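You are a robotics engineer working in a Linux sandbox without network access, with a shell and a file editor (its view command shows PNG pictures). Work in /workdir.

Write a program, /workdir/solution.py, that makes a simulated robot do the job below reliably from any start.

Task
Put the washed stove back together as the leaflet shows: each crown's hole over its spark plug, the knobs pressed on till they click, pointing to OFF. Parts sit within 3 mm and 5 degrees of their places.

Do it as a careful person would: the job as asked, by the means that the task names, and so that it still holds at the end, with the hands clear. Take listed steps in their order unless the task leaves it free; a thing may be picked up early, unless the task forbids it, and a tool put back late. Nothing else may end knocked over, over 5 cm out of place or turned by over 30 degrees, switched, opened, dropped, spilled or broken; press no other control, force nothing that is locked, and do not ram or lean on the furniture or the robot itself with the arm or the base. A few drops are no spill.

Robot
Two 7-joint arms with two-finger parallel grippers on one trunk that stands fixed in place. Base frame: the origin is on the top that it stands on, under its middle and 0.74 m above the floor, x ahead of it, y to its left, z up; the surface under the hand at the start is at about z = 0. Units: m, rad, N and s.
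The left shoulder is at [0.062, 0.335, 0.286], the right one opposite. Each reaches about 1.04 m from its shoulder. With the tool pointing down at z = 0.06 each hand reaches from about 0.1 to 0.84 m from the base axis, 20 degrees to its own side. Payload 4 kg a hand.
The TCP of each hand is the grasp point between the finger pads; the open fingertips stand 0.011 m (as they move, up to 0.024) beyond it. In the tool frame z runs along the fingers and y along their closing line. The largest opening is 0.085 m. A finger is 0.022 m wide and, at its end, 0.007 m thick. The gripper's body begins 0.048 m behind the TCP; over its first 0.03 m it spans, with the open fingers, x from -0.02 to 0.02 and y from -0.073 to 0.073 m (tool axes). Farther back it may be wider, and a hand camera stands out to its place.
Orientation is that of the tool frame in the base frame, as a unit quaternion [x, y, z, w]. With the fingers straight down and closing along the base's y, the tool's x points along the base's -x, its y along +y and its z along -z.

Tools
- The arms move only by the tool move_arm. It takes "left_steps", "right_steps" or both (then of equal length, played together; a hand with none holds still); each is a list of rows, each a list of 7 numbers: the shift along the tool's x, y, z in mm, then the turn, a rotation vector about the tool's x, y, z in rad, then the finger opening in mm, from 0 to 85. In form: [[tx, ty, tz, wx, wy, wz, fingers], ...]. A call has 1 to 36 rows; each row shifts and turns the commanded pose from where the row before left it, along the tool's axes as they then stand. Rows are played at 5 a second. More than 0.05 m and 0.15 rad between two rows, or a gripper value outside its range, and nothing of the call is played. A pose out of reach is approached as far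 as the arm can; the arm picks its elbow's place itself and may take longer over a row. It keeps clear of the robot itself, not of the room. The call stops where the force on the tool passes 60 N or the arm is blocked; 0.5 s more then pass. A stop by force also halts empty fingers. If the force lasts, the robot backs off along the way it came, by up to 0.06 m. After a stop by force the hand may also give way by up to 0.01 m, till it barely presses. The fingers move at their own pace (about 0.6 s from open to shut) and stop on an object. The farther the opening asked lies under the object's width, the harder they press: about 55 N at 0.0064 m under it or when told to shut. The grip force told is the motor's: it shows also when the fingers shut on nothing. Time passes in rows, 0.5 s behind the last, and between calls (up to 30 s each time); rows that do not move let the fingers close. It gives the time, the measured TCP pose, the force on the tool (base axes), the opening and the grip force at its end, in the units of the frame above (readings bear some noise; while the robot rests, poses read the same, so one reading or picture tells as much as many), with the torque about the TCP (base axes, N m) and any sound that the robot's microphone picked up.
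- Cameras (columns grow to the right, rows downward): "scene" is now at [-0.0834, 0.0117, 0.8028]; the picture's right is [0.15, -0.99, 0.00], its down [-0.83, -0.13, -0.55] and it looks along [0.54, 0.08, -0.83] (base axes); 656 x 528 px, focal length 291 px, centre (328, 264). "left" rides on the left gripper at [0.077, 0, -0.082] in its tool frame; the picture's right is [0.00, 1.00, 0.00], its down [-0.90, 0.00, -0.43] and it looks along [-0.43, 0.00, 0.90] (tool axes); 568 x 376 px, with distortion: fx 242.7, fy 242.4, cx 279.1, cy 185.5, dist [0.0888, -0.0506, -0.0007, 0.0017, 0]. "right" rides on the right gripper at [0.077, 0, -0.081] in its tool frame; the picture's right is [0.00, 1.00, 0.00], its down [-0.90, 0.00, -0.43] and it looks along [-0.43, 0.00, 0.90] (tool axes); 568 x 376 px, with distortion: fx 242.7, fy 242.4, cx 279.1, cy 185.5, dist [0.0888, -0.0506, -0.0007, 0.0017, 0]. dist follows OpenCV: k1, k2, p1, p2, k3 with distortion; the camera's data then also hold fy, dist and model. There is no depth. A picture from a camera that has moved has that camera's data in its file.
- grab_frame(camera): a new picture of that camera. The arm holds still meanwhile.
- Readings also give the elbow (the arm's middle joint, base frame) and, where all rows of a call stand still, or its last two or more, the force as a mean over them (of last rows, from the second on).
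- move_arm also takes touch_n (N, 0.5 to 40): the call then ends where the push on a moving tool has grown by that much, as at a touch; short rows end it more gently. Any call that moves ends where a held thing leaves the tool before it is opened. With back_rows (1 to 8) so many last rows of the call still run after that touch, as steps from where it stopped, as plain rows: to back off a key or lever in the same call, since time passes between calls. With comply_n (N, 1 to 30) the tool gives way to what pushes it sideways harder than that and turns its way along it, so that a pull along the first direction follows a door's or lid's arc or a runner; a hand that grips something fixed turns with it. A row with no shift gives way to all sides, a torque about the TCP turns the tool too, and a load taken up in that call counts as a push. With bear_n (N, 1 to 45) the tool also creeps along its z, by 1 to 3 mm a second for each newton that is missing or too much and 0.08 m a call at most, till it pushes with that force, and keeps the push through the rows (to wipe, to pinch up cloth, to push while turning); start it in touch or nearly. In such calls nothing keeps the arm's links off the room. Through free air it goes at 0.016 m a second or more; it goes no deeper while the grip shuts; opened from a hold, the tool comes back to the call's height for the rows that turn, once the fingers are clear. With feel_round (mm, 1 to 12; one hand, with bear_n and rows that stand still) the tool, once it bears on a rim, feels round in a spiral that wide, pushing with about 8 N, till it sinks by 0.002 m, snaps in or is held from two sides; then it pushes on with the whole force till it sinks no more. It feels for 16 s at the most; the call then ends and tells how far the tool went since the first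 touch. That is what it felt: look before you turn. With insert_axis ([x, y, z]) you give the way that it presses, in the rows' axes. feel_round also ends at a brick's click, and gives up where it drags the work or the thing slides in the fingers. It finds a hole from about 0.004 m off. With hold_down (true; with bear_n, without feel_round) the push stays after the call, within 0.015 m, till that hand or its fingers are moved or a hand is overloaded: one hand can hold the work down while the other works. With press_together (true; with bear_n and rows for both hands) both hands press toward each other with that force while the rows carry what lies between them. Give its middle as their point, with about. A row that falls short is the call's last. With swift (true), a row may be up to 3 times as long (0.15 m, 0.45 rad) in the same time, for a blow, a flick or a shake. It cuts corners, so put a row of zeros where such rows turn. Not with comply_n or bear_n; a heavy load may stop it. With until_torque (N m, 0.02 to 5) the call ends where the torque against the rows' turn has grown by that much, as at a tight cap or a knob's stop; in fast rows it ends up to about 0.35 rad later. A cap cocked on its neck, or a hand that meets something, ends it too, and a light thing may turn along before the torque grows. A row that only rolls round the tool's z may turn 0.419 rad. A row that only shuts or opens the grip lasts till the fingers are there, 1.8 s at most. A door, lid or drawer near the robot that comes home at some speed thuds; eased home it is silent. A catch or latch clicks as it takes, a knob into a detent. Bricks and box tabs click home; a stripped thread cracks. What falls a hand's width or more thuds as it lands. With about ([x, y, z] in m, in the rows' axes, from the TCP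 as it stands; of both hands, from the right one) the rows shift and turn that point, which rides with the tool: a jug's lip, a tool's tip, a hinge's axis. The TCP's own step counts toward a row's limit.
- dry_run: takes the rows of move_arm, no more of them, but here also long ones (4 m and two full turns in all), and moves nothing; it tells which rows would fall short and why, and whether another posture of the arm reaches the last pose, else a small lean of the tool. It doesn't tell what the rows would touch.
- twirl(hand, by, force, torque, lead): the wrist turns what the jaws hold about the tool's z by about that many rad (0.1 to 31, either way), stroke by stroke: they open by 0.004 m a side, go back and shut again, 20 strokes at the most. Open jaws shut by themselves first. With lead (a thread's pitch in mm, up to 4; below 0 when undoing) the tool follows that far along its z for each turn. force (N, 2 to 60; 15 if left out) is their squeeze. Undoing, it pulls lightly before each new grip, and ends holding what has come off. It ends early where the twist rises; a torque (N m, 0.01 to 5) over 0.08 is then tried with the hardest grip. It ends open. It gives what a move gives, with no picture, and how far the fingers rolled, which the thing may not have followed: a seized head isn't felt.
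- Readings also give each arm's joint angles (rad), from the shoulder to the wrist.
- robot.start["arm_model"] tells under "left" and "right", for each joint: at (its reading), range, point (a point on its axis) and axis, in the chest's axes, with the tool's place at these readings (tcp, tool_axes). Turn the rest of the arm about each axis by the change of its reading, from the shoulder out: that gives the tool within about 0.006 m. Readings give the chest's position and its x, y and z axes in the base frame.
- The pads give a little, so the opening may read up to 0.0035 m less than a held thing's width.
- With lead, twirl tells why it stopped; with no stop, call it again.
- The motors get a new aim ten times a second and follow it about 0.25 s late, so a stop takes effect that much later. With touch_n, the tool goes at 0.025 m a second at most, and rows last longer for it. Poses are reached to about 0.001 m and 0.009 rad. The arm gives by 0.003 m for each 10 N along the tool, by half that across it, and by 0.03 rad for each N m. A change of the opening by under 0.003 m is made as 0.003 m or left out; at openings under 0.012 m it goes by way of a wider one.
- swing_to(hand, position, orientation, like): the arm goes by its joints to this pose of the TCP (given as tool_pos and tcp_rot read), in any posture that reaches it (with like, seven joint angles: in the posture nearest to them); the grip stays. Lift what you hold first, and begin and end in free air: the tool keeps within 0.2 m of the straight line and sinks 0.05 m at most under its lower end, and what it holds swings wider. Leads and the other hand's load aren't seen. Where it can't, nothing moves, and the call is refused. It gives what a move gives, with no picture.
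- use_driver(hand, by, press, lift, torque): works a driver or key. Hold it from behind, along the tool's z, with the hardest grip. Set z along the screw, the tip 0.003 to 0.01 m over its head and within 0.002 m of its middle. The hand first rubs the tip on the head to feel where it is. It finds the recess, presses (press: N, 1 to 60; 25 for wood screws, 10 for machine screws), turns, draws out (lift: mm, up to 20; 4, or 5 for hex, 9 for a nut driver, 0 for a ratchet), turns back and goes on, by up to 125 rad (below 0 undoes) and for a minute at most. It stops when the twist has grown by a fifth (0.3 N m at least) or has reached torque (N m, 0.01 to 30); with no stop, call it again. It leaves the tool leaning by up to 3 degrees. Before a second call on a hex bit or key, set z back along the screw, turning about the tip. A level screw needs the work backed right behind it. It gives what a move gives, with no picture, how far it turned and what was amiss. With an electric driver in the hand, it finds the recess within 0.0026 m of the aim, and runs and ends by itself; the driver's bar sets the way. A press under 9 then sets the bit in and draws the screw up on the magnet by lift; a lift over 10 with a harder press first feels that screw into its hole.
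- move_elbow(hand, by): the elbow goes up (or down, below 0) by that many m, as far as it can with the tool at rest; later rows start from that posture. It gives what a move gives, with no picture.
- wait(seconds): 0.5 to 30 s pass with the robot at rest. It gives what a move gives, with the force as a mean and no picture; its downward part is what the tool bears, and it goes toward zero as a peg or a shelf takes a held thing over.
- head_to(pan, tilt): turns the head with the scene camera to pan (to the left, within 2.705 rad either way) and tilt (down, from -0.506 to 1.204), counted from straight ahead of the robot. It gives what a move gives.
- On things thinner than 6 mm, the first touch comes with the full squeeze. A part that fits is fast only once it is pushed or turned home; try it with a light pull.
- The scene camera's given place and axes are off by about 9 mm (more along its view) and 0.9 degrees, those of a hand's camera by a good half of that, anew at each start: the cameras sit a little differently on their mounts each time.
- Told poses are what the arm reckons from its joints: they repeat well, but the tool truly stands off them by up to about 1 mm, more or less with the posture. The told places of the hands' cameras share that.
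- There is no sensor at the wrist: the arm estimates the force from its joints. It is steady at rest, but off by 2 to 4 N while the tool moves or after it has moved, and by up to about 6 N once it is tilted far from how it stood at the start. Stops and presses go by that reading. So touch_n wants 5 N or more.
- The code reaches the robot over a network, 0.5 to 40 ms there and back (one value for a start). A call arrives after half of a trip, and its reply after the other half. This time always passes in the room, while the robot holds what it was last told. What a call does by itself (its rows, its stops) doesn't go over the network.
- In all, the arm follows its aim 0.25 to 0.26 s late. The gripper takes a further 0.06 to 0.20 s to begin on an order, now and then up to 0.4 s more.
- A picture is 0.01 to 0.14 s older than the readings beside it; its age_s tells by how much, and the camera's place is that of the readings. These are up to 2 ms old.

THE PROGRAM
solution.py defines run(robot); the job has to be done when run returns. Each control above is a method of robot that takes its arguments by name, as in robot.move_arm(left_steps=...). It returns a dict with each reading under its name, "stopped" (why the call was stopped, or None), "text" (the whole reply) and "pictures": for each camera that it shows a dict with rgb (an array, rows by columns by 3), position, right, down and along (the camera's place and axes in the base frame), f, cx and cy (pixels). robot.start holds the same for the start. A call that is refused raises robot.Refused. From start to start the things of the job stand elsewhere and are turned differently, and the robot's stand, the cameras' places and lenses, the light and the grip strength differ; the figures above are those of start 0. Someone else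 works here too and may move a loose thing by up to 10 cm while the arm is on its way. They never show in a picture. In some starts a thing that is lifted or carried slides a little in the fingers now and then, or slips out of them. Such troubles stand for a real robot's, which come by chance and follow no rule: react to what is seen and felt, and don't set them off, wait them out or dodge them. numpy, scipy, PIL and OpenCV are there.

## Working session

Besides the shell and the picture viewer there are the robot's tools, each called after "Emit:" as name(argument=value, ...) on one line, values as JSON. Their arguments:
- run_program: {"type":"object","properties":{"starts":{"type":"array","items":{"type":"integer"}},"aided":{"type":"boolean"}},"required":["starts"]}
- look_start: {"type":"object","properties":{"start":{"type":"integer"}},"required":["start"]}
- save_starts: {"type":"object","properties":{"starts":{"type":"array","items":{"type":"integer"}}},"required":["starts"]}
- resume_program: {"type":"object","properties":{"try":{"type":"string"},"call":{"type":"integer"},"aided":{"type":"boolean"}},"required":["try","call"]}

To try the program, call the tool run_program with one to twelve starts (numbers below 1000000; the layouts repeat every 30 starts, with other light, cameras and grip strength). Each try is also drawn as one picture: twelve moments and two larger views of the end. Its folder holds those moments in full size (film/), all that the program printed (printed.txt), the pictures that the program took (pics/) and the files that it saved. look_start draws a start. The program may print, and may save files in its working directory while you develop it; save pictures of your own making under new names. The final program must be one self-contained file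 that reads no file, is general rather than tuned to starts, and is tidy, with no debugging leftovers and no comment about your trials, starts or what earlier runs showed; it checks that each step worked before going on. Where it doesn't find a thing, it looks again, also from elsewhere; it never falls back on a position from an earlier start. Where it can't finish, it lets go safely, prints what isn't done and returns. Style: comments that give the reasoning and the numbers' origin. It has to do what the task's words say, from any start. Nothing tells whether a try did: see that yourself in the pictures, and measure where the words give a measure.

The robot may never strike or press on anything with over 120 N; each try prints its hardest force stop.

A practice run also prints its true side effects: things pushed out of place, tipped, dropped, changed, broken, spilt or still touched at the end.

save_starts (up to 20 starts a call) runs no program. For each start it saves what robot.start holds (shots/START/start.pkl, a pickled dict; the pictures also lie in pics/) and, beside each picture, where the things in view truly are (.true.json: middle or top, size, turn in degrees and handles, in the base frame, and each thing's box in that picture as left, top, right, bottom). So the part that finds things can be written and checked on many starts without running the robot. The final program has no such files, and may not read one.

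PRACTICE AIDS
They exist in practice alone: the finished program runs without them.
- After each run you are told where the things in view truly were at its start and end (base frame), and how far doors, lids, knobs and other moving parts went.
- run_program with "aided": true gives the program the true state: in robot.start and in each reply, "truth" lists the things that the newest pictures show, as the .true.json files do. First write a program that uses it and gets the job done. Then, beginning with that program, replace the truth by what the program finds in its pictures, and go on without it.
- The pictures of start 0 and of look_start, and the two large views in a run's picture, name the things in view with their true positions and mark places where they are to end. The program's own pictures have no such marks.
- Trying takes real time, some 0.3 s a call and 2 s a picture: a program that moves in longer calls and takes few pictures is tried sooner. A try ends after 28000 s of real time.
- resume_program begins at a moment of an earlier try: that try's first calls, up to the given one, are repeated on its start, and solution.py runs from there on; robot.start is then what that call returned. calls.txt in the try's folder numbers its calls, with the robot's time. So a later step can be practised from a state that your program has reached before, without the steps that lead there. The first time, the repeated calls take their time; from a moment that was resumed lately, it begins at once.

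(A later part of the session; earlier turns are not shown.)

```bash
cd /workdir; cat src/a_geo.py src/b_shape.py src/c_view.py
```

```text
"""Puts the washed table stove back together as its leaflet shows.

Order: crowns, ring, caps, trivets, knobs. Everything is found with the two hand cameras, by
fitting the edges of simple shape models to their pictures.

Lengths are in mm. A pose is a 4 x 4 matrix in the base frame unless its name says otherwise.
"""
import copy
import functools
import itertools
from collections import namedtuple
from dataclasses import dataclass

import cv2
import numpy as np
from scipy.optimize import least_squares
from scipy.spatial.distance import cdist
from scipy.spatial.transform import Rotation

# ---------------------------------------------------------------------------------- geometry

X, Y, Z = np.eye(3)
DEG = np.pi / 180


def turn(vector):
    """The rotation matrix of a rotation vector."""
    return cv2.Rodrigues(np.array(vector, float))[0]


def rotvec(matrix):
    return Rotation.from_matrix(matrix[:3, :3]).as_rotvec()


def pose(place=(0, 0, 0), axes=np.eye(3)):
    matrix = np.eye(4)
    matrix[:3, :3], matrix[:3, 3] = axes, place
    return matrix


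def spin(axis, angle):
    return pose(axes=turn(axis * angle))


def inverse(at):
    return pose(-at[:3, 3] @ at[:3, :3], at[:3, :3].T)


def carry(at, points):
    """Points of a body's own frame, in the frame where the body has the pose `at`."""
    return np.asarray(points, float) @ at[:3, :3].T + at[:3, 3]


def nudge(at, step):
    """A pose shifted by step[:3] and turned about its own origin by step[3:]."""
    return pose(at[:3, 3] + step[:3], turn(step[3:6]) @ at[:3, :3])


def offset(at, origin):
    """The step that nudge needs to get from `origin` to `at`."""
    return np.r_[at[:3, 3] - origin[:3, 3], rotvec(at[:3, :3] @ origin[:3, :3].T)]


def wrap(angle, period=2 * np.pi):
    return (angle + period / 2) % period - period / 2


def unit(vectors):
    return vectors / (np.linalg.norm(vectors, axis=-1, keepdims=True) + 1e-12)


def apart(a, b):
    """The level distance between two poses."""
    return float(np.hypot(*(a[:2, 3] - b[:2, 3])))


def lean_of(up):
    """The shortest rotation vector that takes the vertical to the direction `up`."""
    return unit(np.cross(Z, up)) * np.arccos(np.clip(up[2], -1, 1))


def tilt(at):
    return float(np.arccos(np.clip(at[2, 2], -1, 1)))


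def levelled(at):
    return pose(at[:3, 3], turn(-lean_of(at[:3, 2])) @ at[:3, :3])


def heading(at):
    flat = levelled(at)
    return float(np.arctan2(flat[1, 0], flat[0, 0]))


def rim(radius, height, count):
    angles = np.arange(count) * 2 * np.pi / count
    return np.c_[radius * np.cos(angles), radius * np.sin(angles), np.full(count, float(height))]


def corners(x, y, z):
    return np.array(list(itertools.product(x, y, z)), float)


# -------------------------------------------------------------------------------- shape models

# How much these count as an edge, going to its bright side: a step up in brightness, one up in
# colourfulness, and the two steps down. Glossy black can glare brighter than what lies round it.
GREY, COLOUR, EITHER = (1, 0, 0, 0), (0, 0.6, 0, 0), (1, 0.4, 0, 0)
GLOSSY, STRIPE, COLOURED_INSIDE = (1, 0.7, 0, 0), (1, 0, 0.7, 0), (0.5, 0, 0, 0.5)


class Shape:
    """A body as the cameras see it: points along its edges, and the convex solids it fills.

    An edge point is either on a crease of a dark body, which shows only while it lies on the
    body's outline, or on a mark, a step in brightness that shows whenever its face does.
    """

    def __init__(self):
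        self.solids = []
        self.points, self.along, self.face, self.other = (np.zeros((0, 3)) for _ in range(4))
        self.mix, self.is_mark = np.zeros((0, 4)), np.zeros(0, bool)

    def _add(self, points, along, face, other, is_mark, mix=GREY):
        """`other` is a crease's second face, or the way to a mark's brighter side."""
        new = np.broadcast_arrays(points, along, face, other)
        old = self.points, self.along, self.face, self.other
        self.points, self.along, self.face, self.other = map(np.vstack, zip(old, new))
        self.mix = np.vstack([self.mix, np.tile(mix, (len(points), 1))])
        self.is_mark = np.r_[self.is_mark, np.full(len(points), is_mark)]

    def _line(self, start, end, spacing, *look):
        count = max(1, round(np.linalg.norm(end - start) / spacing))
        points = start + (np.arange(count)[:, None] + 0.5) / count * (end - start)
        self._add(points, unit(end - start), *look)

    @staticmethod
    def _sides(profile):
        """The outward normals of a counter-clockwise polygon's sides."""
        steps = np.roll(profile, -1, 0) - profile
        return unit(steps[:, ::-1] * (1, -1))

    def fill(self, profile, centre=(0, 0, 0)):
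        """A solid turned about z from a convex, counter-clockwise (radius, height) polygon."""
        spokes = np.stack([rim(radius, height, 24) + centre for radius, height in profile], 1)
        if min(radius for radius, _ in profile) > 0:
            self.solids += list(np.concatenate([spokes, np.roll(spokes, 1, 0)], 1))
        else:
            self.solids.append(spokes.reshape(-1, 3))
        return self

    def turned(self, profile, count, centre=(0, 0, 0), mix=GREY):
        """Such a solid, with its outline."""
        sides, out = self._sides(np.array(profile, float)), rim(1, 0, count)
        for i, (radius, height) in enumerate(profile):
            if radius > 0:
                faces = [out * sides[k, 0] + Z * sides[k, 1] for k in (i - 1, i)]
                self._add(out * radius + Z * height + centre, np.cross(Z, out), *faces, False, mix)
        return self.fill(profile, centre)

    def post(self, radius, height, centre, mix):
        """An upright pin, with the outline of its flanks."""
        out = rim(1, 0, 16)
        for before, after in zip(np.roll(out, 1, 0), out):
            foot = centre + unit(before + after) * radius
            self._line(foot, foot + Z * height, 1.5, before, after, False, mix)
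        return self.fill([(0, 0), (radius, 0), (radius, height), (0, height)], centre)

    def slab(self, profile, thickness, angle=0.0, spacing=3.0, mix=GREY):
        """A plate cut to a convex, counter-clockwise (x, z) polygon and turned about z."""
        axes = turn(Z * angle)
        plane, across = axes[:, ::2].T, axes[:, 1]
        profile = np.array(profile, float)
        tips, sides, half = profile @ plane, self._sides(profile) @ plane, across * thickness / 2
        for i, tip in enumerate(tips):
            self._line(tip - half, tip + half, spacing, sides[i - 1], sides[i], False, mix)
            for sign in (-1, 1):
                self._line(tips[i - 1] + sign * half, tip + sign * half, spacing,
                           sides[i - 1], sign * across, False, mix)
        self.solids.append(np.vstack([tips - half, tips + half]))
        return self

    def stroke(self, start, end, bright, angle=0.0, spacing=1.5, mix=GREY):
        """A straight mark on a level face, turned about z."""
        axes = turn(Z * angle)
        self._line(axes @ start, axes @ end, spacing, Z, axes @ bright, True, mix)
        return self

    def circle(self, radius, centre, count, mix=GREY, bright_outside=True):
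        """A round mark on a level face."""
        out = rim(1, 0, count)
        self._add(out * radius + centre, np.cross(Z, out), Z, out if bright_outside else -out,
                  True, mix)
        return self


# ------------------------------------------------------------------------------------ the hand

def fingertip(opening):
    """How far the fingertips stand beyond the TCP.

    They swing on 56 mm links: 11 mm beyond it when open, 24 mm when shut.
    """
    return 11 + 56 * (np.sqrt(1 - ((opening / 2 - 5.5) / 56) ** 2) - 0.751)


def finger_solids(opening):
    """Convex solids round both fingers and their links, in the tool frame."""
    inner, tip = opening / 2, fingertip(opening)
    pad = corners((-11, 11), (inner, inner + 7), (tip - 40, tip))
    rib = corners((-9, 9), (inner + 7, inner + 13), (tip - 40, tip - 4))
    outer_link = np.vstack([corners((-14, 14), (inner + 3, inner + 14), [tip - 38]),
                            corners((-14, 14), (inner + 3, inner + 33), [tip - 45]),
                            corners((-14, 14), (30, 70), [tip - 85])])
    inner_link = np.vstack([corners((-20, 20), (inner + 1, inner + 13), [tip - 42]),
                            corners((-20, 20), (6, 20), [-75])])
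    return [solid * (1, side, 1)
            for solid in (pad, rib, outer_link, inner_link) for side in (-1, 1)]


# ------------------------------------------------------------------------------------ pictures

def camera_pose(picture):
    left, _, right = np.linalg.svd(np.array([picture[k] for k in ("right", "down", "along")]).T)
    return pose(np.array(picture["position"]) * 1000, left @ right)


def slopes(layers):
    """The directions in which brightness and colourfulness rise, fading where they barely do."""
    fields = []
    for layer, faint in ((np.log(layers[..., 0] + 15), 0.05), (layers[..., 1].copy(), 0.025)):
        rise = [cv2.Sobel(layer, cv2.CV_32F, *order, scale=1 / 8) for order in ((1, 0), (0, 1))]
        size = cv2.magnitude(*rise) + faint
        fields += [part / size for part in rise]
    return np.dstack(fields)


def weighed(rises, mix):
    """Rises in brightness and colourfulness, at many places for each edge point, as edges."""
    return np.maximum(rises * mix[:, None, :2], rises * -mix[:, None, 2:]).sum(2)


class View:
    """A hand camera's picture, freed of lens distortion, with the camera's pose."""

    def __init__(self, picture, tool, opening, mount_error):
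        self.focal = np.array([picture["f"], picture.get("fy", picture["f"])])
        self.centre = np.array([picture["cx"], picture["cy"]])
        lens = np.diag([*self.focal, 1.0])
        lens[:2, 2] = self.centre
        rgb = np.ascontiguousarray(picture["rgb"], np.uint8)
        maps = cv2.initUndistortRectifyMap(lens, np.array(picture.get("dist", np.zeros(5)), float),
                                           None, lens, rgb.shape[1::-1], cv2.CV_32FC1)
        colour = cv2.remap(rgb.astype(np.float32), *maps, cv2.INTER_CUBIC).clip(0, 255)
        self.colour = cv2.GaussianBlur(colour, (0, 0), 0.6)
        red, green, blue = self.colour.transpose(2, 0, 1)
        self.grey = cv2.cvtColor(self.colour, cv2.COLOR_RGB2GRAY)
        # The teal mats and the wood have colour and the parts have none. That sets a part off
        # even where it is bare metal, has a highlight or borders on its own shadow.
        tint = np.maximum(green - red, red - blue).clip(0) / (self.grey + 25)
        self.layers = np.dstack([self.grey, cv2.GaussianBlur(tint.clip(0, 0.6), (0, 0), 0.6)])
        self.slopes = slopes(self.layers)
        self.outside = cv2.remap(np.zeros(rgb.shape[:2], np.uint8), *maps, cv2.INTER_NEAREST,
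                                 borderValue=1)
        self.outside[[0, -1]] = self.outside[:, [0, -1]] = 1
        self.told, self.tool, self.opening = camera_pose(picture), tool, opening
        self.calibrate(mount_error)

    def calibrate(self, mount_error):
        self.pose = self.told @ mount_error
        fingers = self.silhouette(finger_solids(self.opening), self.tool)
        self.hidden = cv2.dilate(fingers | self.outside, np.ones((5, 5), np.uint8))

    def project(self, points):
        local = (points - self.pose[:3, 3]) @ self.pose[:3, :3]
        return local[..., :2] / np.maximum(local[..., 2:], 1.0) * self.focal + self.centre

    def lift(self, pixel, height):
        """The point at this height that a pixel shows."""
        ray = self.pose[:3, :3] @ np.r_[(pixel - self.centre) / self.focal, 1]
        return self.pose[:3, 3] + ray * (height - self.pose[2, 3]) / min(ray[2], -1e-3)

    def silhouette(self, solids, at):
        mask = np.zeros(self.grey.shape, np.uint8)
        for solid in solids:
            pixels = (self.project(carry(at, solid)) * 16).clip(-2e5, 2e5).astype(np.int32)
            cv2.fillConvexPoly(mask, cv2.convexHull(pixels), 1, cv2.LINE_8, 4)
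        return mask

    def without(self, *bodies):
        """This view less what lies behind these (solids, pose), or is lost against their black."""
        rest = copy.copy(self)
        for solids, at in bodies:
            rest.hidden = rest.hidden | cv2.dilate(self.silhouette(solids, at), None)
        return rest

    @staticmethod
    def read(image, pixels, how=cv2.INTER_LINEAR):
        size = pixels.shape[:-1] + image.shape[2:]
        if not pixels.size:
            return np.zeros(size, image.dtype)
        grid = pixels.astype(np.float32).reshape(len(pixels), -1, 2).clip(-1, 9999)
        return cv2.remap(image, grid, None, how, borderMode=cv2.BORDER_REPLICATE).reshape(size)

    def shows(self, points):
        return self.read(self.hidden, self.project(points), cv2.INTER_NEAREST) == 0

    def edges(self, shape, at):
        """The shape's edge points that this view should show.

        Gives their numbers, their pixels, the picture's direction to their brighter side, and
        how many pixels they move that way for each mm along the base axes.
        """
        axes = at[:3, :3]
        rays = unit(shape.points - carry(inverse(at), self.pose[:3, 3]))
        first, second = (rays * shape.face).sum(1), (rays * shape.other).sum(1)
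        index = np.flatnonzero(np.where(shape.is_mark, first < -0.3, first * second < 0))
        is_mark, points = shape.is_mark[index], carry(at, shape.points[index])
        bright = shape.other[index] + shape.face[index] * ~is_mark[:, None]
        across = np.cross(shape.along[index], rays[index])
        across *= np.sign((across * bright).sum(1))[:, None]
        across = across @ axes.T
        normals = (across @ self.pose[:3, :2]) / self.focal
        length = np.linalg.norm(normals, axis=1, keepdims=True) + 1e-12
        normals /= length
        depth = np.maximum((points - self.pose[:3, 3]) @ self.pose[:3, 2:3], 1.0)
        gain, pixels = across / length / depth, self.project(points)
        beside = pixels + 2 * normals
        keep = self.shows(points) & (self.read(self.hidden, beside, cv2.INTER_NEAREST) == 0)
        if not is_mark.all():
            body = self.silhouette(shape.solids, at)
            keep &= is_mark | (self.read(body, beside, cv2.INTER_NEAREST) == 0)
        return index[keep], pixels[keep], normals[keep], gain[keep]

    def steps(self, mix, pixels, normals, reach):
        """Along each normal: how far off the likeliest step is, and its contrast."""
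        marks = np.arange(-reach - 1.5, reach + 1.6, 0.5)
        lines = self.read(self.layers, pixels[:, None] + marks[:, None] * normals[:, None])
        lines[..., 0] /= 2 * lines[..., 0].mean(1, keepdims=True) + 30
        rise = weighed(lines[:, 4:] - lines[:, :-4], mix)
        before, here, after = rise[:, :-2], rise[:, 1:-1], rise[:, 2:]
        marks = marks[3:-3]
        contrast = here * (here >= before) * (here >= after)
        best = np.argmax(contrast * np.exp(-(marks / reach) ** 2), 1)
        pick = np.arange(len(best)), best
        bend = np.minimum(before[pick] - 2 * here[pick] + after[pick], -1e-6)
        return marks[best] + (0.25 * (before - after)[pick] / bend).clip(-0.5, 0.5), contrast[pick]


def firmness(shift, turns, axes=np.eye(3), pivot=(0, 0, 0)):
    """The weight matrix of a belief that a pose is right to these mm and degrees.

    They count along and about `axes`, at the point that lies `pivot` from the pose's origin.
    """
    frame = np.kron(np.eye(2), axes.T)
    frame[:3, 3:] = axes.T @ np.cross(np.eye(3), pivot).T
    spread = np.r_[np.broadcast_to(shift, 3), np.broadcast_to(turns, 3) * DEG]
    return frame.T @ np.diag(spread ** -2.0) @ frame


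class Fit:
    """The pose in which a shape's edges best meet the edges in some views.

    `score` is the share of the expected edge points that has a clear edge within about a pixel,
    and `weight` tells how firmly the pictures alone hold each direction of the pose.
    """

    BLEED = 0.35    # px that a bright side bleeds over an edge, from blur under the camera's gamma
    FAINT = 0.06    # the contrast below which a step may be grain or a soft shadow

    def __init__(self, shape, views, start, belief, prior=None, reaches=(6, 4, 3, 2, 2)):
        self.pose, bleed = start, self.BLEED
        prior = start if prior is None else prior
        for reach in reaches:
            slopes, errors, trust = [], [], []
            for view in views:
                index, pixels, normals, gain = view.edges(shape, self.pose)
                found, contrast = view.steps(shape.mix[index], pixels, normals, reach)
                lever = np.cross(shape.points[index] @ self.pose[:3, :3].T, gain)
                slopes.append(np.c_[gain, lever, -np.ones(len(gain))])
                errors.append(found + bleed)
                trust.append((contrast / self.FAINT - 0.5).clip(0, 1))
            slopes, errors, trust = map(np.concatenate, (slopes, errors, trust))
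            hold = np.zeros((7, 7))
            hold[:6, :6], hold[6, 6] = belief, 0.1 ** -2
            pull = hold @ np.r_[offset(prior, self.pose), self.BLEED - bleed]
            step, miss = np.zeros(7), errors
            for softness in (0.6, 0.4, 0.3):
                weighted = slopes.T * trust / (1 + (miss / (softness * reach)) ** 2) ** 2
                step = np.linalg.solve(weighted @ slopes + hold, weighted @ errors + pull)
                miss = errors - slopes @ step
            self.pose, bleed = nudge(self.pose, step), bleed + step[6]
        self.weight = (weighted @ slopes)[:6, :6]
        self.count = len(miss)
        self.score = float((trust * np.exp(-miss ** 2 / 1.5)).sum() / max(self.count, 12))
```

```bash
cd /workdir; cat src/d_parts.py src/e_find.py
```

```text
# ------------------------------------------------------------------------ the stove and its parts
#
# All sizes were measured by triangulation from close pictures. A part's frame has its origin
# under its middle and z up; x points to a crown's hole, along a trivet's prong, or the way a
# knob points. The stove's frame has its origin on the top plate under the small burner, with x
# to its back, which is also where OFF is.

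PLATE_HEIGHT = 64.7
MAT_HEIGHT, RAIL_HEIGHT = 8.0, 17.0     # the mats, and the rails and stands on them
STEM_X, DOT_X = -128.0, -101.5

Burner = namedtuple("Burner", "y bowl cup_outer cup_inner plug_angle")
BURNERS = {"large": Burner(132.0, 64.9, 22.4, 18.1, -50 * DEG),
           "small": Burner(0.0, 39.8, 14.4, 10.1, 40 * DEG),
           "medium": Burner(-121.0, 51.9, 17.4, 13.0, -20 * DEG)}

# A way to hold a part: the point between the pads, the angles about z that the tool's x may
# have, the width there, how far the tips should reach past that point, and the lowest height
# on the part that they may come to. `cost` ranks the less firm grips behind the others.
Grip = namedtuple("Grip", "point angles width depth lowest cost")
ANY_ANGLE = np.arange(24) * 15 * DEG


@dataclass(eq=False)
class Kind:
    name: str
    shape: Shape            # for measuring
    radius: float
    height: float
    circles: list           # (radius, height, +1 if dark inside): what the search looks for first
    grips: list
    period: float           # the turn after which it is the same again; 0 if it is round
    seat: float = 0.0       # its height over the top plate when it is in place
    rough: Shape = None     # for telling it from afar, where `shape` is too fine for that
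    pitch: float = 0.0      # the turn after which it only looks nearly the same
    hover: float = 30.0     # from this high over its seat it touches nothing, even if it has slid


def make_stove():
    shape = Shape()
    for burner in BURNERS.values():
        bowl, cup = burner.bowl, (0, burner.y, 17.3)
        shape.turned([(0, 0), (bowl, 0), (bowl, 2.8), (0, 9)], 80, Y * burner.y)
        shape.circle(burner.cup_inner, cup, 24)
        shape.circle(burner.cup_outer, cup, 24, bright_outside=False)
        shape.circle(1.7, (DOT_X, burner.y, 0), 16, COLOURED_INSIDE)
        shape.post(3.1, 11, np.array([STEM_X, burner.y, 3]), COLOURED_INSIDE)
    return Kind("stove", shape, 205, 25, [(BURNERS["small"].bowl, 2, 1)], [], 2 * np.pi)


def make_crown(size, radius, top, teeth, frame_radius, bore, tube_top=None):
    """Teeth round the rim, two lugs, and two bars that frame the hole for the spark plug."""
    shape, outer, pitch = Shape(), radius - 1.3, 2 * np.pi / teeth
    for tooth in range(2, teeth - 1):
        for side in (-1, 1):
            shape.stroke((outer - 3.5, -side, top), (outer - 0.5, -side, top), -side * Y,
                         (tooth + side / 2) * pitch)
        if abs(abs(wrap(tooth * pitch)) - 120 * DEG) * outer > 3.5:
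            shape.stroke((outer - 4, -1, top), (outer - 4, 1, top), X, tooth * pitch)
    for sign, side in itertools.product((-1, 1), repeat=2):
        shape.stroke((outer - 10, side * 1.5, top), (outer - 4, side * 1.5, top), -side * Y,
                     sign * 120 * DEG, 1.0)
        shape.stroke((frame_radius, side * 0.7, top), (outer - 2 - 2 * side * sign, side * 0.7, top),
                     -side * Y, sign * np.arcsin(5.7 / outer), 1.0)
    mouth = Z * (tube_top or top - 2)
    shape.circle(bore, mouth, 24)
    shape.fill([(0, 0), (bore + 5, 0), (radius, top - 12), (radius, top), (0, top)])
    rough = Shape().circle(outer + 0.2, Z * top, 48, COLOUR).circle(bore, mouth, 20)
    if tube_top:    # too wide for the fingers, so it is held by the tube in its middle
        shape.fill([(0, top), (13, top), (13, tube_top), (0, tube_top)])
        grip = Grip((0, 0, tube_top - 6), ANY_ANGLE, 26.5, 5, tube_top - 12, 0)
    else:
        grip = Grip((0, 0, top - 8), ANY_ANGLE, 2 * radius, 6, 4, 0)
    return Kind(size + " crown", shape, radius, tube_top or top, [(outer, top, 1)], [grip],
                2 * np.pi, 8.3, rough, pitch)


def make_ring():
    """Only its top face is used: its walls mirror whatever it lies on."""
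    shape = Shape().circle(53, Z * 6, 72, EITHER).circle(32.8, Z * 6, 48, EITHER, False)
    shape.fill([(33, 1), (53, 1), (53, 6), (33, 6)])
    grips = [Grip((0, side * 42.5, 4), [0], 21.1, 4, -1, 0) for side in (-1, 1)]
    return Kind("ring", shape, 53, 8, [(53, 6, 1), (32.8, 6, -1)], grips, 0, 28)


def make_cap(size, radius, seat):
    shape = Shape().turned([(0, 1.2), (radius, 1.2), (radius - 0.5, 4.9), (0, 6.5)], 48)
    grip = Grip((0, 0, 3), [0], 2 * radius, 5, -4.5, 0)
    return Kind(size + " cap", shape, radius, 6.5, [(radius, 3, 1)], [grip], 0, seat)


def make_trivet(size, radius, tip):
    """A ring with four prongs; it is held by a prong's bar, with the camera over its middle."""
    shape = Shape().turned([(radius - 6.7, 0), (radius + 0.2, 0), (radius + 0.2, 7.3),
                            (radius - 6.7, 7.3)], 72)
    bend, corner = (radius - 7.6, 47), (radius, 54.3)
    leg = [(radius - 6.5, 7.3), (radius, 7.3), corner, bend]
    bar = [(tip + 4, 49.3), bend, corner, (radius - 3.7, 58), (tip, 58), (tip, 53.5)]
    grips = []
    for angle in np.arange(4) * np.pi / 2:
        shape.slab(leg, 6.9, angle, 4).slab(bar, 6.9, angle, 4)
        point = turn(Z * angle) @ (tip + 17, 0, 53)
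        grips += [Grip(point, [angle + np.pi], 6.9, 11, 35, 0), Grip(point, [angle], 6.9, 11, 35, 2)]
    return Kind(size + " trivet", shape, radius, 58, [(radius, 4, 1), (radius - 7, 4, -1)], grips,
                np.pi / 2, 1.3, hover=45)


def make_knob():
    """A disc with a fin on it; the white stripe on the fin is its pointer."""
    shape = Shape().turned([(0, 0), (18.1, 0), (18.1, 8.2), (0, 8.2)], 36)
    shape.slab([(-17.4, 8.2), (17.4, 8.2), (16.9, 25.5), (15.6, 26.8), (-15.6, 26.8), (-16.9, 25.5)],
               11.0)
    for side in (-1, 1):
        shape.stroke((3, side * 1.2, 26.8), (15.5, side * 1.2, 26.8), -side * Y)
        shape.stroke((9.25 + side * 6.25, -1.2, 26.8), (9.25 + side * 6.25, 1.2, 26.8), -side * X)
    grips = [Grip((0, 0, 18), [0, np.pi], 12.5, 8, 9.5, 0),
             Grip((0, 0, 18), [-np.pi / 2, np.pi / 2], 34, 8, 9.5, 1.5)]
    return Kind("knob", shape, 18, 27, [(18, 6, 1)], grips, 2 * np.pi, 3.3, pitch=np.pi)


STOVE = make_stove()
CROWNS = {"large": make_crown("large", 50, 21.7, 58, 32, 7.4, tube_top=38),
          "small": make_crown("small", 23.6, 21.7, 26, 9.7, 4.6),
          "medium": make_crown("medium", 27.5, 23.7, 32, 11.5, 5.7)}
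RING = make_ring()
CAPS = {"large": make_cap("centre", 16.6, 44.3),
        "small": make_cap("small", 27, 28.3),
        "medium": make_cap("medium", 30, 30.3)}
TRIVETS = {"large": make_trivet("large", 73, 27),
           "small": make_trivet("small", 48, 17),
           "medium": make_trivet("medium", 60, 22)}
KNOB = make_knob()
KINDS = [*CROWNS.values(), RING, *CAPS.values(), *TRIVETS.values(), KNOB]


# ------------------------------------------------------------------------------- finding things

Sighting = namedtuple("Sighting", "kind pose score view")

SURE = 0.6      # a true match scores 0.7 to 0.95; a wrong shape on a part stays under this


def slide(view, shape, start, spread):
    """Slides a pose level, by up to `spread` px, to where its edges run with the picture's."""
    index, pixels, normals, _ = view.edges(shape, start)
    if len(index) < 12:
        return 0.0, start
    line = np.arange(-spread, spread + 0.1, max(1.0, spread / 5))
    shifts = np.array(list(itertools.product(line, line)))
    rises = view.read(view.slopes, pixels[:, None] + shifts)
    rises = (rises.reshape(len(index), -1, 2) @ normals[..., None]).reshape(len(index), -1, 2)
    agreement = weighed(rises, shape.mix[index]).clip(0, 1).mean(0)
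    best = np.argmax(agreement)
    middle = carry(start, shape.points[index].mean(0))
    moved = view.lift(view.project(middle) + shifts[best], middle[2])
    return agreement[best], pose(moved - middle) @ start


def match(view, shape, starts, belief, spread=4, tries=1):
    """The best fit from the few most promising of many starting poses."""
    ranked = sorted((slide(view, shape, start, spread) for start in starts), key=lambda r: -r[0])
    fits = [Fit(shape, [view], start, belief, reaches=(4, 3, 2, 2)) for _, start in ranked[:tries]]
    return max(fits, key=lambda fit: fit.score)


def evidence(views, shape, at):
    """How many of a shape's edge points lie on an edge just as it stands, less those that don't."""
    total = 0.0
    for view in views:
        index, pixels, normals, _ = view.edges(shape, at)
        found, contrast = view.steps(shape.mix[index], pixels, normals, 1.5)
        total += ((contrast / Fit.FAINT / 2).clip(0, 1) * np.exp(-(found + Fit.BLEED) ** 2) - 0.5).sum()
    return total


def true_turn(views, kind, at):
    """Of the turns in which a crown or a knob looks nearly alike, the right one and its lead."""
    options = [at @ spin(Z, angle) for angle in np.arange(0, 2 * np.pi - 1e-3, kind.pitch)]
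    marks = np.array([evidence(views, kind.shape, option) for option in options])
    second, best = np.argsort(marks)[-2:]
    return options[best], marks[best] - marks[second]


def circle_peaks(view, kinds, floor, around, reach):
    """For each kind, the places on a level floor where the picture shows circles of its size."""
    eye = view.pose[:3, 3]
    cell = float(np.clip((eye[2] - floor) / 250, 1.0, 1.7))
    line = np.arange(-reach, reach, cell, dtype=np.float32)
    plan = np.stack(np.meshgrid(line + around[0], line + around[1], [floor]), -1)[:, :, 0]
    pixels = view.project(plan)
    # Beyond 60 degrees from the vertical, a part hides too much of itself.
    shown = view.read(view.hidden, pixels, cv2.INTER_NEAREST) == 0
    shown &= np.hypot(plan[..., 0] - eye[0], plan[..., 1] - eye[1]) < 1.75 * (eye[2] - floor)
    left, top, width, height = cv2.boundingRect(shown.astype(np.uint8))
    if min(width, height) < 20:
        return []
    box = np.s_[top:top + height, left:left + width]
    rises = slopes(view.read(view.layers, pixels[box])) * shown[box][..., None]
    dark, bare = rises[..., :2] + 0.3 * rises[..., 2:], rises[..., 2:] + 0.3 * rises[..., :2]
    peaks = []
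    for kind in kinds:
        grow = (eye[2] - floor) / (eye[2] - floor - kind.circles[0][1])
        size = int(kind.circles[0][0] * grow / cell) + 5
        across = np.stack(np.meshgrid(*[np.arange(-size, size + 1.0)] * 2), -1)
        band = sum(sign * np.exp(-((np.linalg.norm(across, axis=2) - radius * grow / cell) / 1.5) ** 2)
                   for radius, _, sign in kind.circles)
        kernel = (unit(across) * band[..., None] / abs(band).sum()).astype(np.float32)
        field = bare if kind.rough else dark
        votes = sum(cv2.filter2D(field[..., i], -1, kernel[..., i], borderType=cv2.BORDER_CONSTANT)
                    for i in (0, 1))
        for _ in range(6 if kind is KNOB else 2):
            _, vote, _, (column, row) = cv2.minMaxLoc(votes)
            if vote < 0.22:
                break
            cv2.circle(votes, (column, row), int(0.8 * size), 0, -1)
            place = plan[box][row, column].astype(float)
            place[:2] = eye[:2] + (place[:2] - eye[:2]) / grow
            peaks.append((kind, place))
    return peaks


def judged(view, kind, fit):
    score = fit.score * min(1, fit.count / 30)
    return Sighting(kind, fit.pose, score - (doubt(view, kind, fit.pose) if score > 0.5 else 0), view)


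def confirm(view, kind, at):
    """Looks for a part just where it is thought to be."""
    return judged(view, kind, Fit(kind.rough or kind.shape, [view], at, firmness(3, (2, 2, 8))))


def recognise(view, kind, place):
    """Fits a kind at a place, whichever way it is turned, and tipped if it may be on an edge."""
    shape = kind.rough or kind.shape
    angles = [0] if kind.rough or not kind.period else np.arange(0, kind.period, 15 * DEG)
    starts = [pose(place, turn(Z * angle)) for angle in angles]
    fit = match(view, shape, starts, firmness((10, 10, 4), (2, 2, 20)), tries=min(2, len(starts)))
    # One side on a mat's edge tips a part by about that edge's height over its width.
    if 0.3 < fit.score < 0.85:
        slant = np.arctan(MAT_HEIGHT / (1.25 * kind.radius))
        starts = [nudge(start, np.r_[0, 0, 0, axis * slant])
                  for start in (starts[::2] if kind is KNOB else [levelled(fit.pose)])
                  for axis in rim(1, 0, 6)]
        tipped = match(view, shape, starts, firmness((10, 10, 4), (8, 8, 20)), tries=3)
        if tipped.score > fit.score + (0.12 if kind.rough else 0.05):
            fit = tipped
    return judged(view, kind, fit)


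def shade(view, kind, at):
    """How bright most of a part is against the brighter things round it."""
    body = view.silhouette(kind.shape.solids, at)
    inside, around = (view.grey[(mask > 0) & (view.hidden == 0)] for mask in
                      (body, cv2.dilate(body, np.ones((15, 15), np.uint8)) - body))
    if min(len(inside), len(around)) < 10:
        return 0.0
    return float(np.median(inside) / (np.percentile(around, 75) + 1))


def doubt(view, kind, at):
    """What speaks against a sighting though its edges fit.

    A wrong size fits only at a height where nothing lies. Crowns are bare metal, and all else
    is black.
    """
    low, high = (0, RAIL_HEIGHT) if at[2, 3] < 45 else (PLATE_HEIGHT, PLATE_HEIGHT + 50)
    misplaced = max(low - 3 - at[2, 3], at[2, 3] - high - 2, 0)
    miscoloured = max((0.45 - shade(view, kind, at)) * (1 if kind.rough else -1), 0)
    return 0.03 * misplaced + min(miscoloured, 0.2)


def scan(view, kinds, floors, around, reach):
    """The parts that a view shows. Edges that a surer one explains don't count for another."""
    found = [recognise(view, kind, place)
             for floor in floors for kind, place in circle_peaks(view, kinds, floor, around, reach)]
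    kept, rest = [], view
    for sighting in sorted(found, key=lambda s: -s.score - s.kind.radius / 1000):
        if sighting.score > 0.5 and confirm(rest, sighting.kind, sighting.pose).score > 0.5:
            kept.append(sighting)
            rest = rest.without((sighting.kind.shape.solids, sighting.pose))
    return kept


def measure(kind, views, start):
    """A part's pose from close views. It is taken to lie level unless it clearly doesn't."""
    free = firmness((6, 6, 3), (8, 8, 10))
    fit = Fit(kind.rough or kind.shape, views, start, free)
    if kind.rough:
        starts = [fit.pose @ spin(Z, kind.pitch * share) for share in (0, 0.25, 0.5, 0.75)]
        fit = max((Fit(kind.shape, views, at, free, reaches=(2, 2, 2)) for at in starts),
                  key=lambda fit: fit.score)
    start = true_turn(views, kind, fit.pose)[0] if kind.pitch else fit.pose
    fit = Fit(kind.shape, views, start, free, reaches=(2, 2))
    level = Fit(kind.shape, views, levelled(fit.pose), firmness((6, 6, 3), (0.05, 0.05, 10)),
                reaches=(2, 2, 2))
    return level if tilt(fit.pose) < 2.5 * DEG or level.score > fit.score - 0.01 else fit


def find_stove(view):
    best = None
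    for _, place in circle_peaks(view, [STOVE], PLATE_HEIGHT, view.pose[:2, 3], 400):
        starts = [pose(place, turn(Z * angle * DEG)) for angle in range(-24, 25, 3)]
        fit = match(view, STOVE.shape, starts, firmness(20, 3), spread=8)
        fit = Fit(STOVE.shape, [view], fit.pose, firmness(20, 3))
        if fit.score > SURE and fit.count > 150 and (best is None or fit.score > best.score):
            best = fit
    return best


def calibrate(sights):
    """A camera's error on its mount and the stove's pose, from (view, fit) pairs of the stove.

    Seen from different sides, the stove stays in one place only with the right mount. Each view
    counts by how firmly it holds the stove, less the arm's own error of 0.3 mm and 0.06 degrees.
    """
    flat = levelled(sights[0][1].pose)
    flat[2, 3] = PLATE_HEIGHT
    slack = np.linalg.inv(firmness(0.3, 0.06))
    terms = [(view.told, inverse(view.pose) @ fit.pose,
              np.linalg.cholesky(np.linalg.inv(np.linalg.inv(fit.weight) + slack)).T)
             for view, fit in sights]
    # The mounts are off by some 6 mm and 0.6 degrees; the stove stands level on the table.
    spread = np.r_[6, 6, 6, [0.6 * DEG] * 3, 100, 100, 0.4, 0.15 * DEG, 0.15 * DEG, 1]

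    def misses(steps):
        mount, stove = nudge(np.eye(4), steps[:6]), nudge(flat, steps[6:])
        return np.concatenate([steps / spread] + [root @ offset(told @ mount @ seen, stove)
                                                  for told, seen, root in terms])

    steps = least_squares(misses, np.zeros(12), x_scale=spread).x
    return nudge(np.eye(4), steps[:6]), nudge(flat, steps[6:])
```

```bash
cd /workdir; cat src/f_arm.py src/g_plan.py src/h_scene.py
```

```text
# ------------------------------------------------------------------------------------ the arms

DOWN = np.diag([-1.0, 1.0, -1.0])   # the tool's axes when it points straight down at heading 0
OPEN = 85.0
UPPER_ARM, FOREARM, WRIST = 420.5, 314.5, 309.5     # from joint to joint, by the arm's model
SHOULDER = np.array([62.0, 335.0, 286.0])
MISSED = np.repeat([6.0, 3 * DEG], 3)               # well over what a move is normally off by


class Setback(Exception):
    """Something did not go as planned; the step has to be begun again with a fresh look."""


def raised(at, by):
    return pose(Z * by) @ at


class Arm:
    """One arm with its hand camera.

    Every call starts from the measured pose. That way nothing is left over from a call that was
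    stopped or that crept, where the commanded pose is not known.
    """

    def __init__(self, robot, name, side):
        self.robot, self.name, self.side = robot, name, side
        self.shoulder = SHOULDER * (1, side, 1)
        self.opening, self.mount_error, self.clicked = OPEN, np.eye(4), False
        self._read(robot.start)
        self.mount = inverse(self.tool) @ camera_pose(robot.start["pictures"][name])
        # Out to its own side, where it is in the way of neither the other arm nor the stove.
        self.rest = self.tool_at([side * 0.8, 360, 230, 0, 0, 0])
        # The middle lines of the head's mast and of the other arm, which mirrors this one at rest.
        self.neighbours = np.vstack([np.linspace((0, 0, 0), (0, 0, 800), 20),
                                     self.links(self.rest) * (1, -1, 1),
                                     np.linspace(self.shoulder * (1, -1, 0), self.shoulder * (1, -1, 1), 8)])

    def _read(self, reply):
        axes = Rotation.from_quat(reply[self.name + "_tcp_rot"]).as_matrix()
        self.tool = pose(np.array(reply[self.name + "_tool_pos"]) * 1000, axes)
        self.width = reply[self.name + "_gripper_width"] * 1000
        self.elbow_height = reply[self.name + "_elbow"][2] * 1000

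    def stance(self, tool):
        """A tool pose as the arm has to take it.

        That is the wrist's bearing and level distance from the shoulder, the TCP's height, and
        the tool's lean (2 numbers) and roll against that bearing. At roll 0 the camera is on
        the outer side, and the last joint is in the middle of its range.
        """
        out = tool[:3, 3] - WRIST * tool[:3, 2] - self.shoulder
        bearing = np.arctan2(out[1], out[0])
        hand = pose(axes=turn(-Z * bearing) @ tool[:3, :3] @ DOWN)
        return np.r_[bearing, np.hypot(*out[:2]), tool[2, 3], lean_of(hand[:3, 2])[:2],
                     wrap(heading(hand) - np.pi)]

    def tool_at(self, stance):
        bearing, reach, height, *lean, roll = stance
        axes = turn(Z * bearing) @ turn((*lean, 0)) @ turn(Z * (roll + np.pi)) @ DOWN
        place = self.shoulder + turn(Z * bearing) @ X * reach + WRIST * axes[:, 2]
        return pose((*place[:2], height), axes)

    def elbow_up(self, tool):
        """The wrist's place and the elbow's highest place for it, both from the shoulder."""
        wrist = tool[:3, 3] - WRIST * tool[:3, 2] - self.shoulder
        span = np.linalg.norm(wrist)
        along = (span ** 2 + UPPER_ARM ** 2 - FOREARM ** 2) / (2 * span)
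        upward = unit(Z - wrist * wrist[2] / span ** 2)
        return wrist, wrist / span * along + upward * np.sqrt(max(UPPER_ARM ** 2 - along ** 2, 0))

    def links(self, tool):
        """Points along the arm's middle line, from the shoulder to the gripper's housing."""
        wrist, elbow = self.elbow_up(tool)
        joints = [0 * wrist, elbow, wrist, wrist + tool[:3, 2] * (WRIST - 75)]
        return self.shoulder + np.linspace(joints[:-1], joints[1:], 8).reshape(-1, 3)

    def strain(self, tool):
        """How awkward it is to work at a pose and 70 mm over it; infinite if out of reach.

        The elbow's range keeps the wrist between 252 and 730 mm from the shoulder, the last
        joint ends at 175 degrees, the links are 92 mm thick, and a wrist that is nearly straight
        has to spin for every move.
        """
        _, reach, _, _, _, roll = self.stance(tool)
        wrist, elbow = self.elbow_up(tool)
        near, far = np.hypot(reach, max(wrist[2], 0)), np.hypot(reach, wrist[2] + 70)
        if near < 257 or far > 715 or abs(roll) > 145 * DEG:
            return np.inf
        room = cdist(self.links(tool), self.neighbours).min()
        if room < 140:
            return np.inf
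        inward = np.cross(unit(wrist - elbow), tool[:3, 2]) @ unit(np.cross(Z, wrist))
        return ((roll / (90 * DEG)) ** 2 + max(270 - near, 0) / 8 + max(far - 620, 0) / 40
                + max(190 - room, 0) / 15 + max(0.15 - inward, 0) * 10)

    def aimed(self, point, distance, lean_out=0, lean_aside=0, roll=0):
        """The tool pose from which the camera looks at a point; angles in degrees."""
        bearing = np.arctan2(*(point - self.shoulder)[1::-1])
        tool = self.tool_at([bearing, 0, 0, lean_aside * DEG, lean_out * DEG, roll * DEG])
        return pose(point - carry(tool @ self.mount, Z * distance)) @ tool

    def route(self, stops, step, swing):
        """Poses through the stops, at most `step` mm and `swing` rad apart.

        They run evenly in the stance, so they pass round the arm's foot and never carry the
        last joint over its end.
        """
        poses = []
        for start, end in zip(stops, stops[1:]):
            first, last = self.stance(start), self.stance(end)
            probe = [self.tool_at(stance) for stance in np.linspace(first, last, 9)]
            moves = np.array([offset(b, a) for a, b in zip(probe, probe[1:])]).reshape(-1, 2, 3)
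            count = int(8 * (np.linalg.norm(moves, axis=2) / (step, swing)).max()) + 1
            poses += [self.tool_at(stance) for stance in np.linspace(first, last, count + 1)[1:]]
        return poses

    def _rows(self, poses):
        moves = [inverse(a) @ b for a, b in zip([self.tool, *poses], poses)]
        return [[*map(float, move[:3, 3]), *map(float, rotvec(move)), float(self.opening)]
                for move in moves]

    def can_reach(self, *stops):
        rows = self._rows(self.route([self.tool, *stops], 150, 0.6))
        reply = self.robot.dry_run(**{self.name + "_steps": rows[:36]})
        return "fall short" not in reply["text"]

    def play(self, poses, **options):
        """Goes through the poses, one a row, and gives the last reply."""
        rows = self._rows(poses)
        for first in range(0, len(rows), 36):
            reply = self.robot.move_arm(**{self.name + "_steps": rows[first:first + 36]}, **options)
            self._read(reply)
            self.clicked |= "snap" in reply["text"] or "click" in reply["text"]
            if "left the tool" in reply["text"]:
                raise Setback("it slipped out of the fingers")
            if reply["stopped"] or "out of reach" in reply["text"]:
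                break
        return reply

    def glide(self, *stops, step=45, swing=0.14):
        """Moves through free air; a last row at rest lets the arm settle for a picture."""
        for way in (stops, stops[-1:]):
            reply = self.play(self.route([self.tool, *way], step, swing) + [stops[-1]])
            if reply["stopped"] or "out of reach" in reply["text"]:
                break
            # After a press, the first move is short by what the arm gave; the second makes it up.
            if np.linalg.norm(offset(self.tool, stops[-1]) / MISSED) < 1:
                return
        raise Setback(f"the {self.name} arm fell short")

    def feel(self, stops, step, force):
        """Moves slowly through the stops until the hand touches; tells whether it did."""
        return bool(self.play(self.route([self.tool, *stops], step, 0.03), touch_n=force)["stopped"])

    def press(self, force, **options):
        """Pushes straight down, however the hand leans."""
        down = (-Z @ self.tool[:3, :3]).tolist()
        self.play([self.tool] * 10, bear_n=force, insert_axis=down, **options)

    def grip(self, opening):
        self.opening = opening
        self.play([self.tool] * 2)

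    def lift_elbow(self):
        """The elbow swings out near a joint's end and stays there, so it is put up again."""
        sunk = self.shoulder[2] + self.elbow_up(self.tool)[1][2] - self.elbow_height
        if sunk > 35:
            self._read(self.robot.move_elbow(hand=self.name, by=round(sunk / 1000, 3)))

    def unwind(self):
        """Goes to rest by its joints, into the plain posture that `stance` takes for granted.

        Such a swing may stray by 200 mm and sink by 50, so it is made well above the leaflet.
        """
        lift = max(400 - self.tool[2, 3], 0)
        self.play([raised(self.tool, by) for by in np.linspace(0, lift, int(lift / 45) + 2)[1:]])
        high = raised(self.rest, 130)
        try:
            self._read(self.robot.swing_to(
                hand=self.name, position=(high[:3, 3] / 1000).tolist(),
                orientation=Rotation.from_matrix(high[:3, :3]).as_quat().tolist(),
                like=[-0.5, 0.1, 0.0, 1.6, 0.0, 1.4, 0.0]))
        except self.robot.Refused:
            self.play(self.route([self.tool, high], 45, 0.14))

    def look(self):
        picture = self.robot.grab_frame(camera=self.name)["pictures"][self.name]
        self.tool = camera_pose(picture) @ inverse(self.mount)
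        return View(picture, self.tool, self.width, self.mount_error)


# ------------------------------------------------------------------------------------- planning

# What stands round the stove, in its frame. The leaflet leans back from just behind the stove
# to the wall; it is taken a little too large, since it isn't placed alike every time.
STOVE_BODY = corners((-165, 100), (-200, 225), (-PLATE_HEIGHT, 0))
LEAFLET = [corners((105 + 10 * i, 370), (-215, 240), (-PLATE_HEIGHT, 19.3 * i - 50)) for i in range(15)]
WALL = corners((370, 900), (-1500, 1500), (-PLATE_HEIGHT, 900))
# The robot's own feet, in the base frame.
COLUMNS = [rim(50, 330, 16) + (x, y, 0) for x, y in ((60, 330), (0, 0), (60, -330))]
SPARE = 14.0            # how much wider than a part the fingers open for it


def cloud(solids):
    """The solids' corners, and points on the lines between them."""
    points = [a + (b - a) * share
              for solid in solids for a, b in itertools.combinations(solid, 2)
              for share in np.linspace(0, 1, int(np.linalg.norm(b - a) / 12) + 2)]
    return np.unique(np.round(np.array(points) / 3), axis=0) * 3


@functools.cache
def hand_cloud(opening):
    """Points on the finger pads, and on the rest of the hand, in the tool frame."""
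    fingers = finger_solids(opening)
    housing = corners((-38, 38), (-40, 40), (-150, -75))
    wrist = corners((-48, 80), (-50, 50), (-260, -150))
    camera = carry(pose((77, 0, -82), turn(Y * -0.445)), corners((-16, 16), (-16, 16), (-60, 3)))
    return cloud(fingers[:4]), cloud([*fingers[4:], housing, wrist, camera])


class Terrain:
    """How high things stand over the table, once grown by 3 mm to each side and once by 12."""

    CELL, CELLS, CORNER = 3.0, (700, 500), np.array([-450.0, -1050.0])

    def __init__(self, bodies):
        top = np.full(self.CELLS, -100, np.float32)
        solids = [carry(at, solid) for solids, at in bodies for solid in solids]
        for solid in sorted(solids, key=lambda solid: solid[:, 2].max()):
            cv2.fillConvexPoly(top, cv2.convexHull(self._cells(solid)), float(solid[:, 2].max()))
        self.tops = np.dstack([cv2.dilate(top, cv2.getStructuringElement(cv2.MORPH_ELLIPSE, (n, n)))
                               for n in (3, 9)])

    def _cells(self, points):
        return ((points[:, :2] - self.CORNER) / self.CELL).round().astype(np.int32)

    def clearance(self, points, floor=-100):
        """How far the points could sink, by the close map and by the wide one."""
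        columns, rows = self._cells(points).clip(0, np.array(self.CELLS[::-1]) - 1).T
        return (points[:, 2:] - np.maximum(self.tops[rows, columns], floor)).min(0)


# A hold is a grip with the tool's pose in the part's frame. A goal is a pose to bring a part to,
# with the place on the stove that it fills, or None if it is only put down to be taken anew.
Hold = namedtuple("Hold", "tool width pitch cost")
Goal = namedtuple("Goal", "pose place cost")
Plan = namedtuple("Plan", "cost arm hold start goal")


def holds(kind, on_stand):
    """Each grip, with the hand upright or leaning about its closing line.

    Near an arm's foot only a leaning hand reaches down. Its pads still lie flat on the part,
    but one corner hangs lower, so the part is taken nearer to that corner.
    """
    for grip, degrees in itertools.product(kind.grips, range(-40, 41, 8)):
        pitch, aside = degrees * DEG, np.clip(degrees / 5, -6, 6)
        room = grip.point[2] - max(grip.lowest, -np.inf if on_stand else 0.8)
        depth = min(grip.depth, (room - (11 - abs(aside)) * abs(np.sin(pitch))) / np.cos(pitch))
        between_pads = pose((-aside, 0, fingertip(grip.width) - depth))
        cost = grip.cost + (grip.depth - depth) / 3 + (degrees / 16) ** 2
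        for angle in grip.angles if depth > -1 else []:
            axes = turn(Z * (angle + np.pi)) @ DOWN @ turn(Y * pitch)
            yield Hold(pose(grip.point, axes) @ inverse(between_pads), grip.width, degrees, cost)


def alike(at, period):
    """The poses in which a part with this period is the same as in `at`."""
    return [at @ spin(Z, angle) for angle in np.arange(0, 2 * np.pi - 1e-3, period or 15 * DEG)]


def effort(arm, hold, at, terrain, with_pads):
    """The cost of having the open hand on a part; infinite if it doesn't get there."""
    tool = at @ hold.tool
    cost = arm.strain(tool)
    if cost == np.inf:
        return cost
    pads, rest = hand_cloud(round(hold.width + SPARE))
    close, wide = terrain.clearance(carry(tool, rest), RAIL_HEIGHT)
    if with_pads:
        close, wide = np.minimum((close, wide), terrain.clearance(carry(tool, pads)))
    return np.inf if close < 0 else cost + np.clip((5 - wide) / 3, 0, 3)


def plans(arms, kind, at, goals, terrain):
    """The ways to bring a part to one of the goals without letting go, the easiest first."""
    on_stand = MAT_HEIGHT + 4 < at[2, 3] < RAIL_HEIGHT + 3 and tilt(at) < 3 * DEG
    takes = []
    for hold, arm in itertools.product(holds(kind, on_stand), arms):
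        costs = [(effort(arm, hold, start, terrain, True), start)
                 for start in ([at] if kind.period else alike(at, 0))]
        cost, start = min(costs, key=lambda entry: entry[0])
        takes.append(Plan(cost + hold.cost, arm, hold, start, None))
    found = []
    for take in sorted(takes, key=lambda take: take.cost)[:2500 // len(goals)]:
        # A leaning hand sees less of what it holds, and presses a knob on less straight.
        aiming = (3 if kind is KNOB else 0.7) * (take.hold.pitch / 16) ** 2
        for goal in goals if take.cost < np.inf else []:
            cost = effort(take.arm, take.hold, goal.pose, terrain, False) + goal.cost
            found.append(take._replace(cost=take.cost + cost + aiming * bool(goal.place), goal=goal))
    return sorted((plan for plan in found if plan.cost < np.inf), key=lambda plan: plan.cost)


# ------------------------------------------------------------------------- what is known so far

Place = namedtuple("Place", "kind at")      # `at` is in the stove's frame


def leaflet_order():
    """The places to fill, step by step. Within a step, the order spares changes of arm."""
    def place(kind, size, angle=0.0, x=0.0):
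        return Place(kind, pose((x, BURNERS[size].y, kind.seat), turn(Z * angle)))

    rightward, leftward = list(BURNERS), list(BURNERS)[::-1]
    return [*(place(CROWNS[size], size, BURNERS[size].plug_angle) for size in leftward),
            place(RING, "large"),
            *(place(CAPS[size], size) for size in rightward),
            *(place(TRIVETS[size], size, 45 * DEG) for size in leftward),
            *(place(KNOB, size, x=STEM_X) for size in rightward)]


class Scene:
    """The stove, the places on it that are filled, and where the loose parts were last seen."""

    def __init__(self, stove):
        self.stove = stove
        self.empty, self.filled, self.loose = leaflet_order(), [], []

    def fill(self, place):
        self.empty = [other for other in self.empty if other is not place]
        self.filled.append(place)

    def forget(self, part):
        self.loose = [other for other in self.loose if other is not part]

    def known(self, kind):
        """The surest sightings of a kind, no more than there can be."""
        wanted = sum(place.kind is kind for place in self.empty)
        return sorted((s for s in self.loose if s.kind is kind), key=lambda s: -s.score)[:wanted]

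    def fitted(self):
        return [(place.kind.shape.solids, self.stove @ place.at) for place in self.filled]

    def terrain(self, but=None):
        return Terrain([([STOVE_BODY, WALL, *LEAFLET, *STOVE.shape.solids], self.stove),
                        (COLUMNS, np.eye(4)), *self.fitted(),
                        *((s.kind.shape.solids, s.pose) for s in self.loose if s is not but)])

    def beside_stove(self, view):
        return view.without(([STOVE_BODY, np.vstack(LEAFLET)], self.stove), *self.fitted())

    def on_stove(self, view):
        return view.without(*self.fitted())

    def around(self, view, at):
        """What of a view can show a part that lies at this pose."""
        return self.on_stove(view) if at[2, 3] > 45 else self.beside_stove(view)

    def update(self, view, also_on_stove=False):
        """Checks the parts that a view should show, and looks in it for those that are missing.

        A part that is still where it was keeps its name: one close view can't tell a small cap
        on its stand from a larger one lower down, but they don't agree between two views.
        """
        kept, seen = [], []
        for old in sorted(self.loose, key=lambda s: -s.score):
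            rest = self.around(view, old.pose).without(*seen)
            if in_sight(self.around(view, old.pose), old):
                new = confirm(rest, old.kind, old.pose)
                if new.score < 0.5 or np.linalg.norm(offset(new.pose, old.pose)[:3]) > 8:
                    continue
                old = new._replace(score=max(new.score, old.score))
            kept.append(old)
            seen.append((old.kind.shape.solids, old.pose))
        self.loose = kept
        missing = [kind for kind in KINDS if sum(place.kind is kind for place in self.empty)
                   > sum(s.score > 0.75 for s in self.known(kind))]
        eye = view.pose[:3, 3]
        middle = view.lift(view.centre, 0)[:2]
        self.loose += scan(self.beside_stove(view).without(*seen), missing, (4, 14), middle,
                           1.2 * eye[2] + 50)
        if also_on_stove:
            self.loose += scan(self.on_stove(view).without(*seen), missing,
                               PLATE_HEIGHT + np.array([2, 14, 27]), self.stove[:2, 3] - (30, 0), 260)

    def see_stove(self, view, *in_front):
        """Fits the stove anew, so that it shares this view's errors with what is in the hand."""
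        rest = self.on_stove(view).without(*in_front)
        fit = Fit(STOVE.shape, [rest], self.stove, firmness((2, 2, 0.7), (0.2, 0.2, 0.6)))
        return fit


def in_sight(view, sighting):
    """Whether a view shows nearly all round a part, from near enough and steeply enough."""
    kind, sight_line = sighting.kind, view.pose[:3, 3] - sighting.pose[:3, 3]
    outline = carry(sighting.pose, rim(kind.radius, kind.circles[0][1], 16))
    return (view.shows(outline).mean() > 0.7 and unit(sight_line)[2] > 0.45
            and np.linalg.norm(sight_line) < 480)
```

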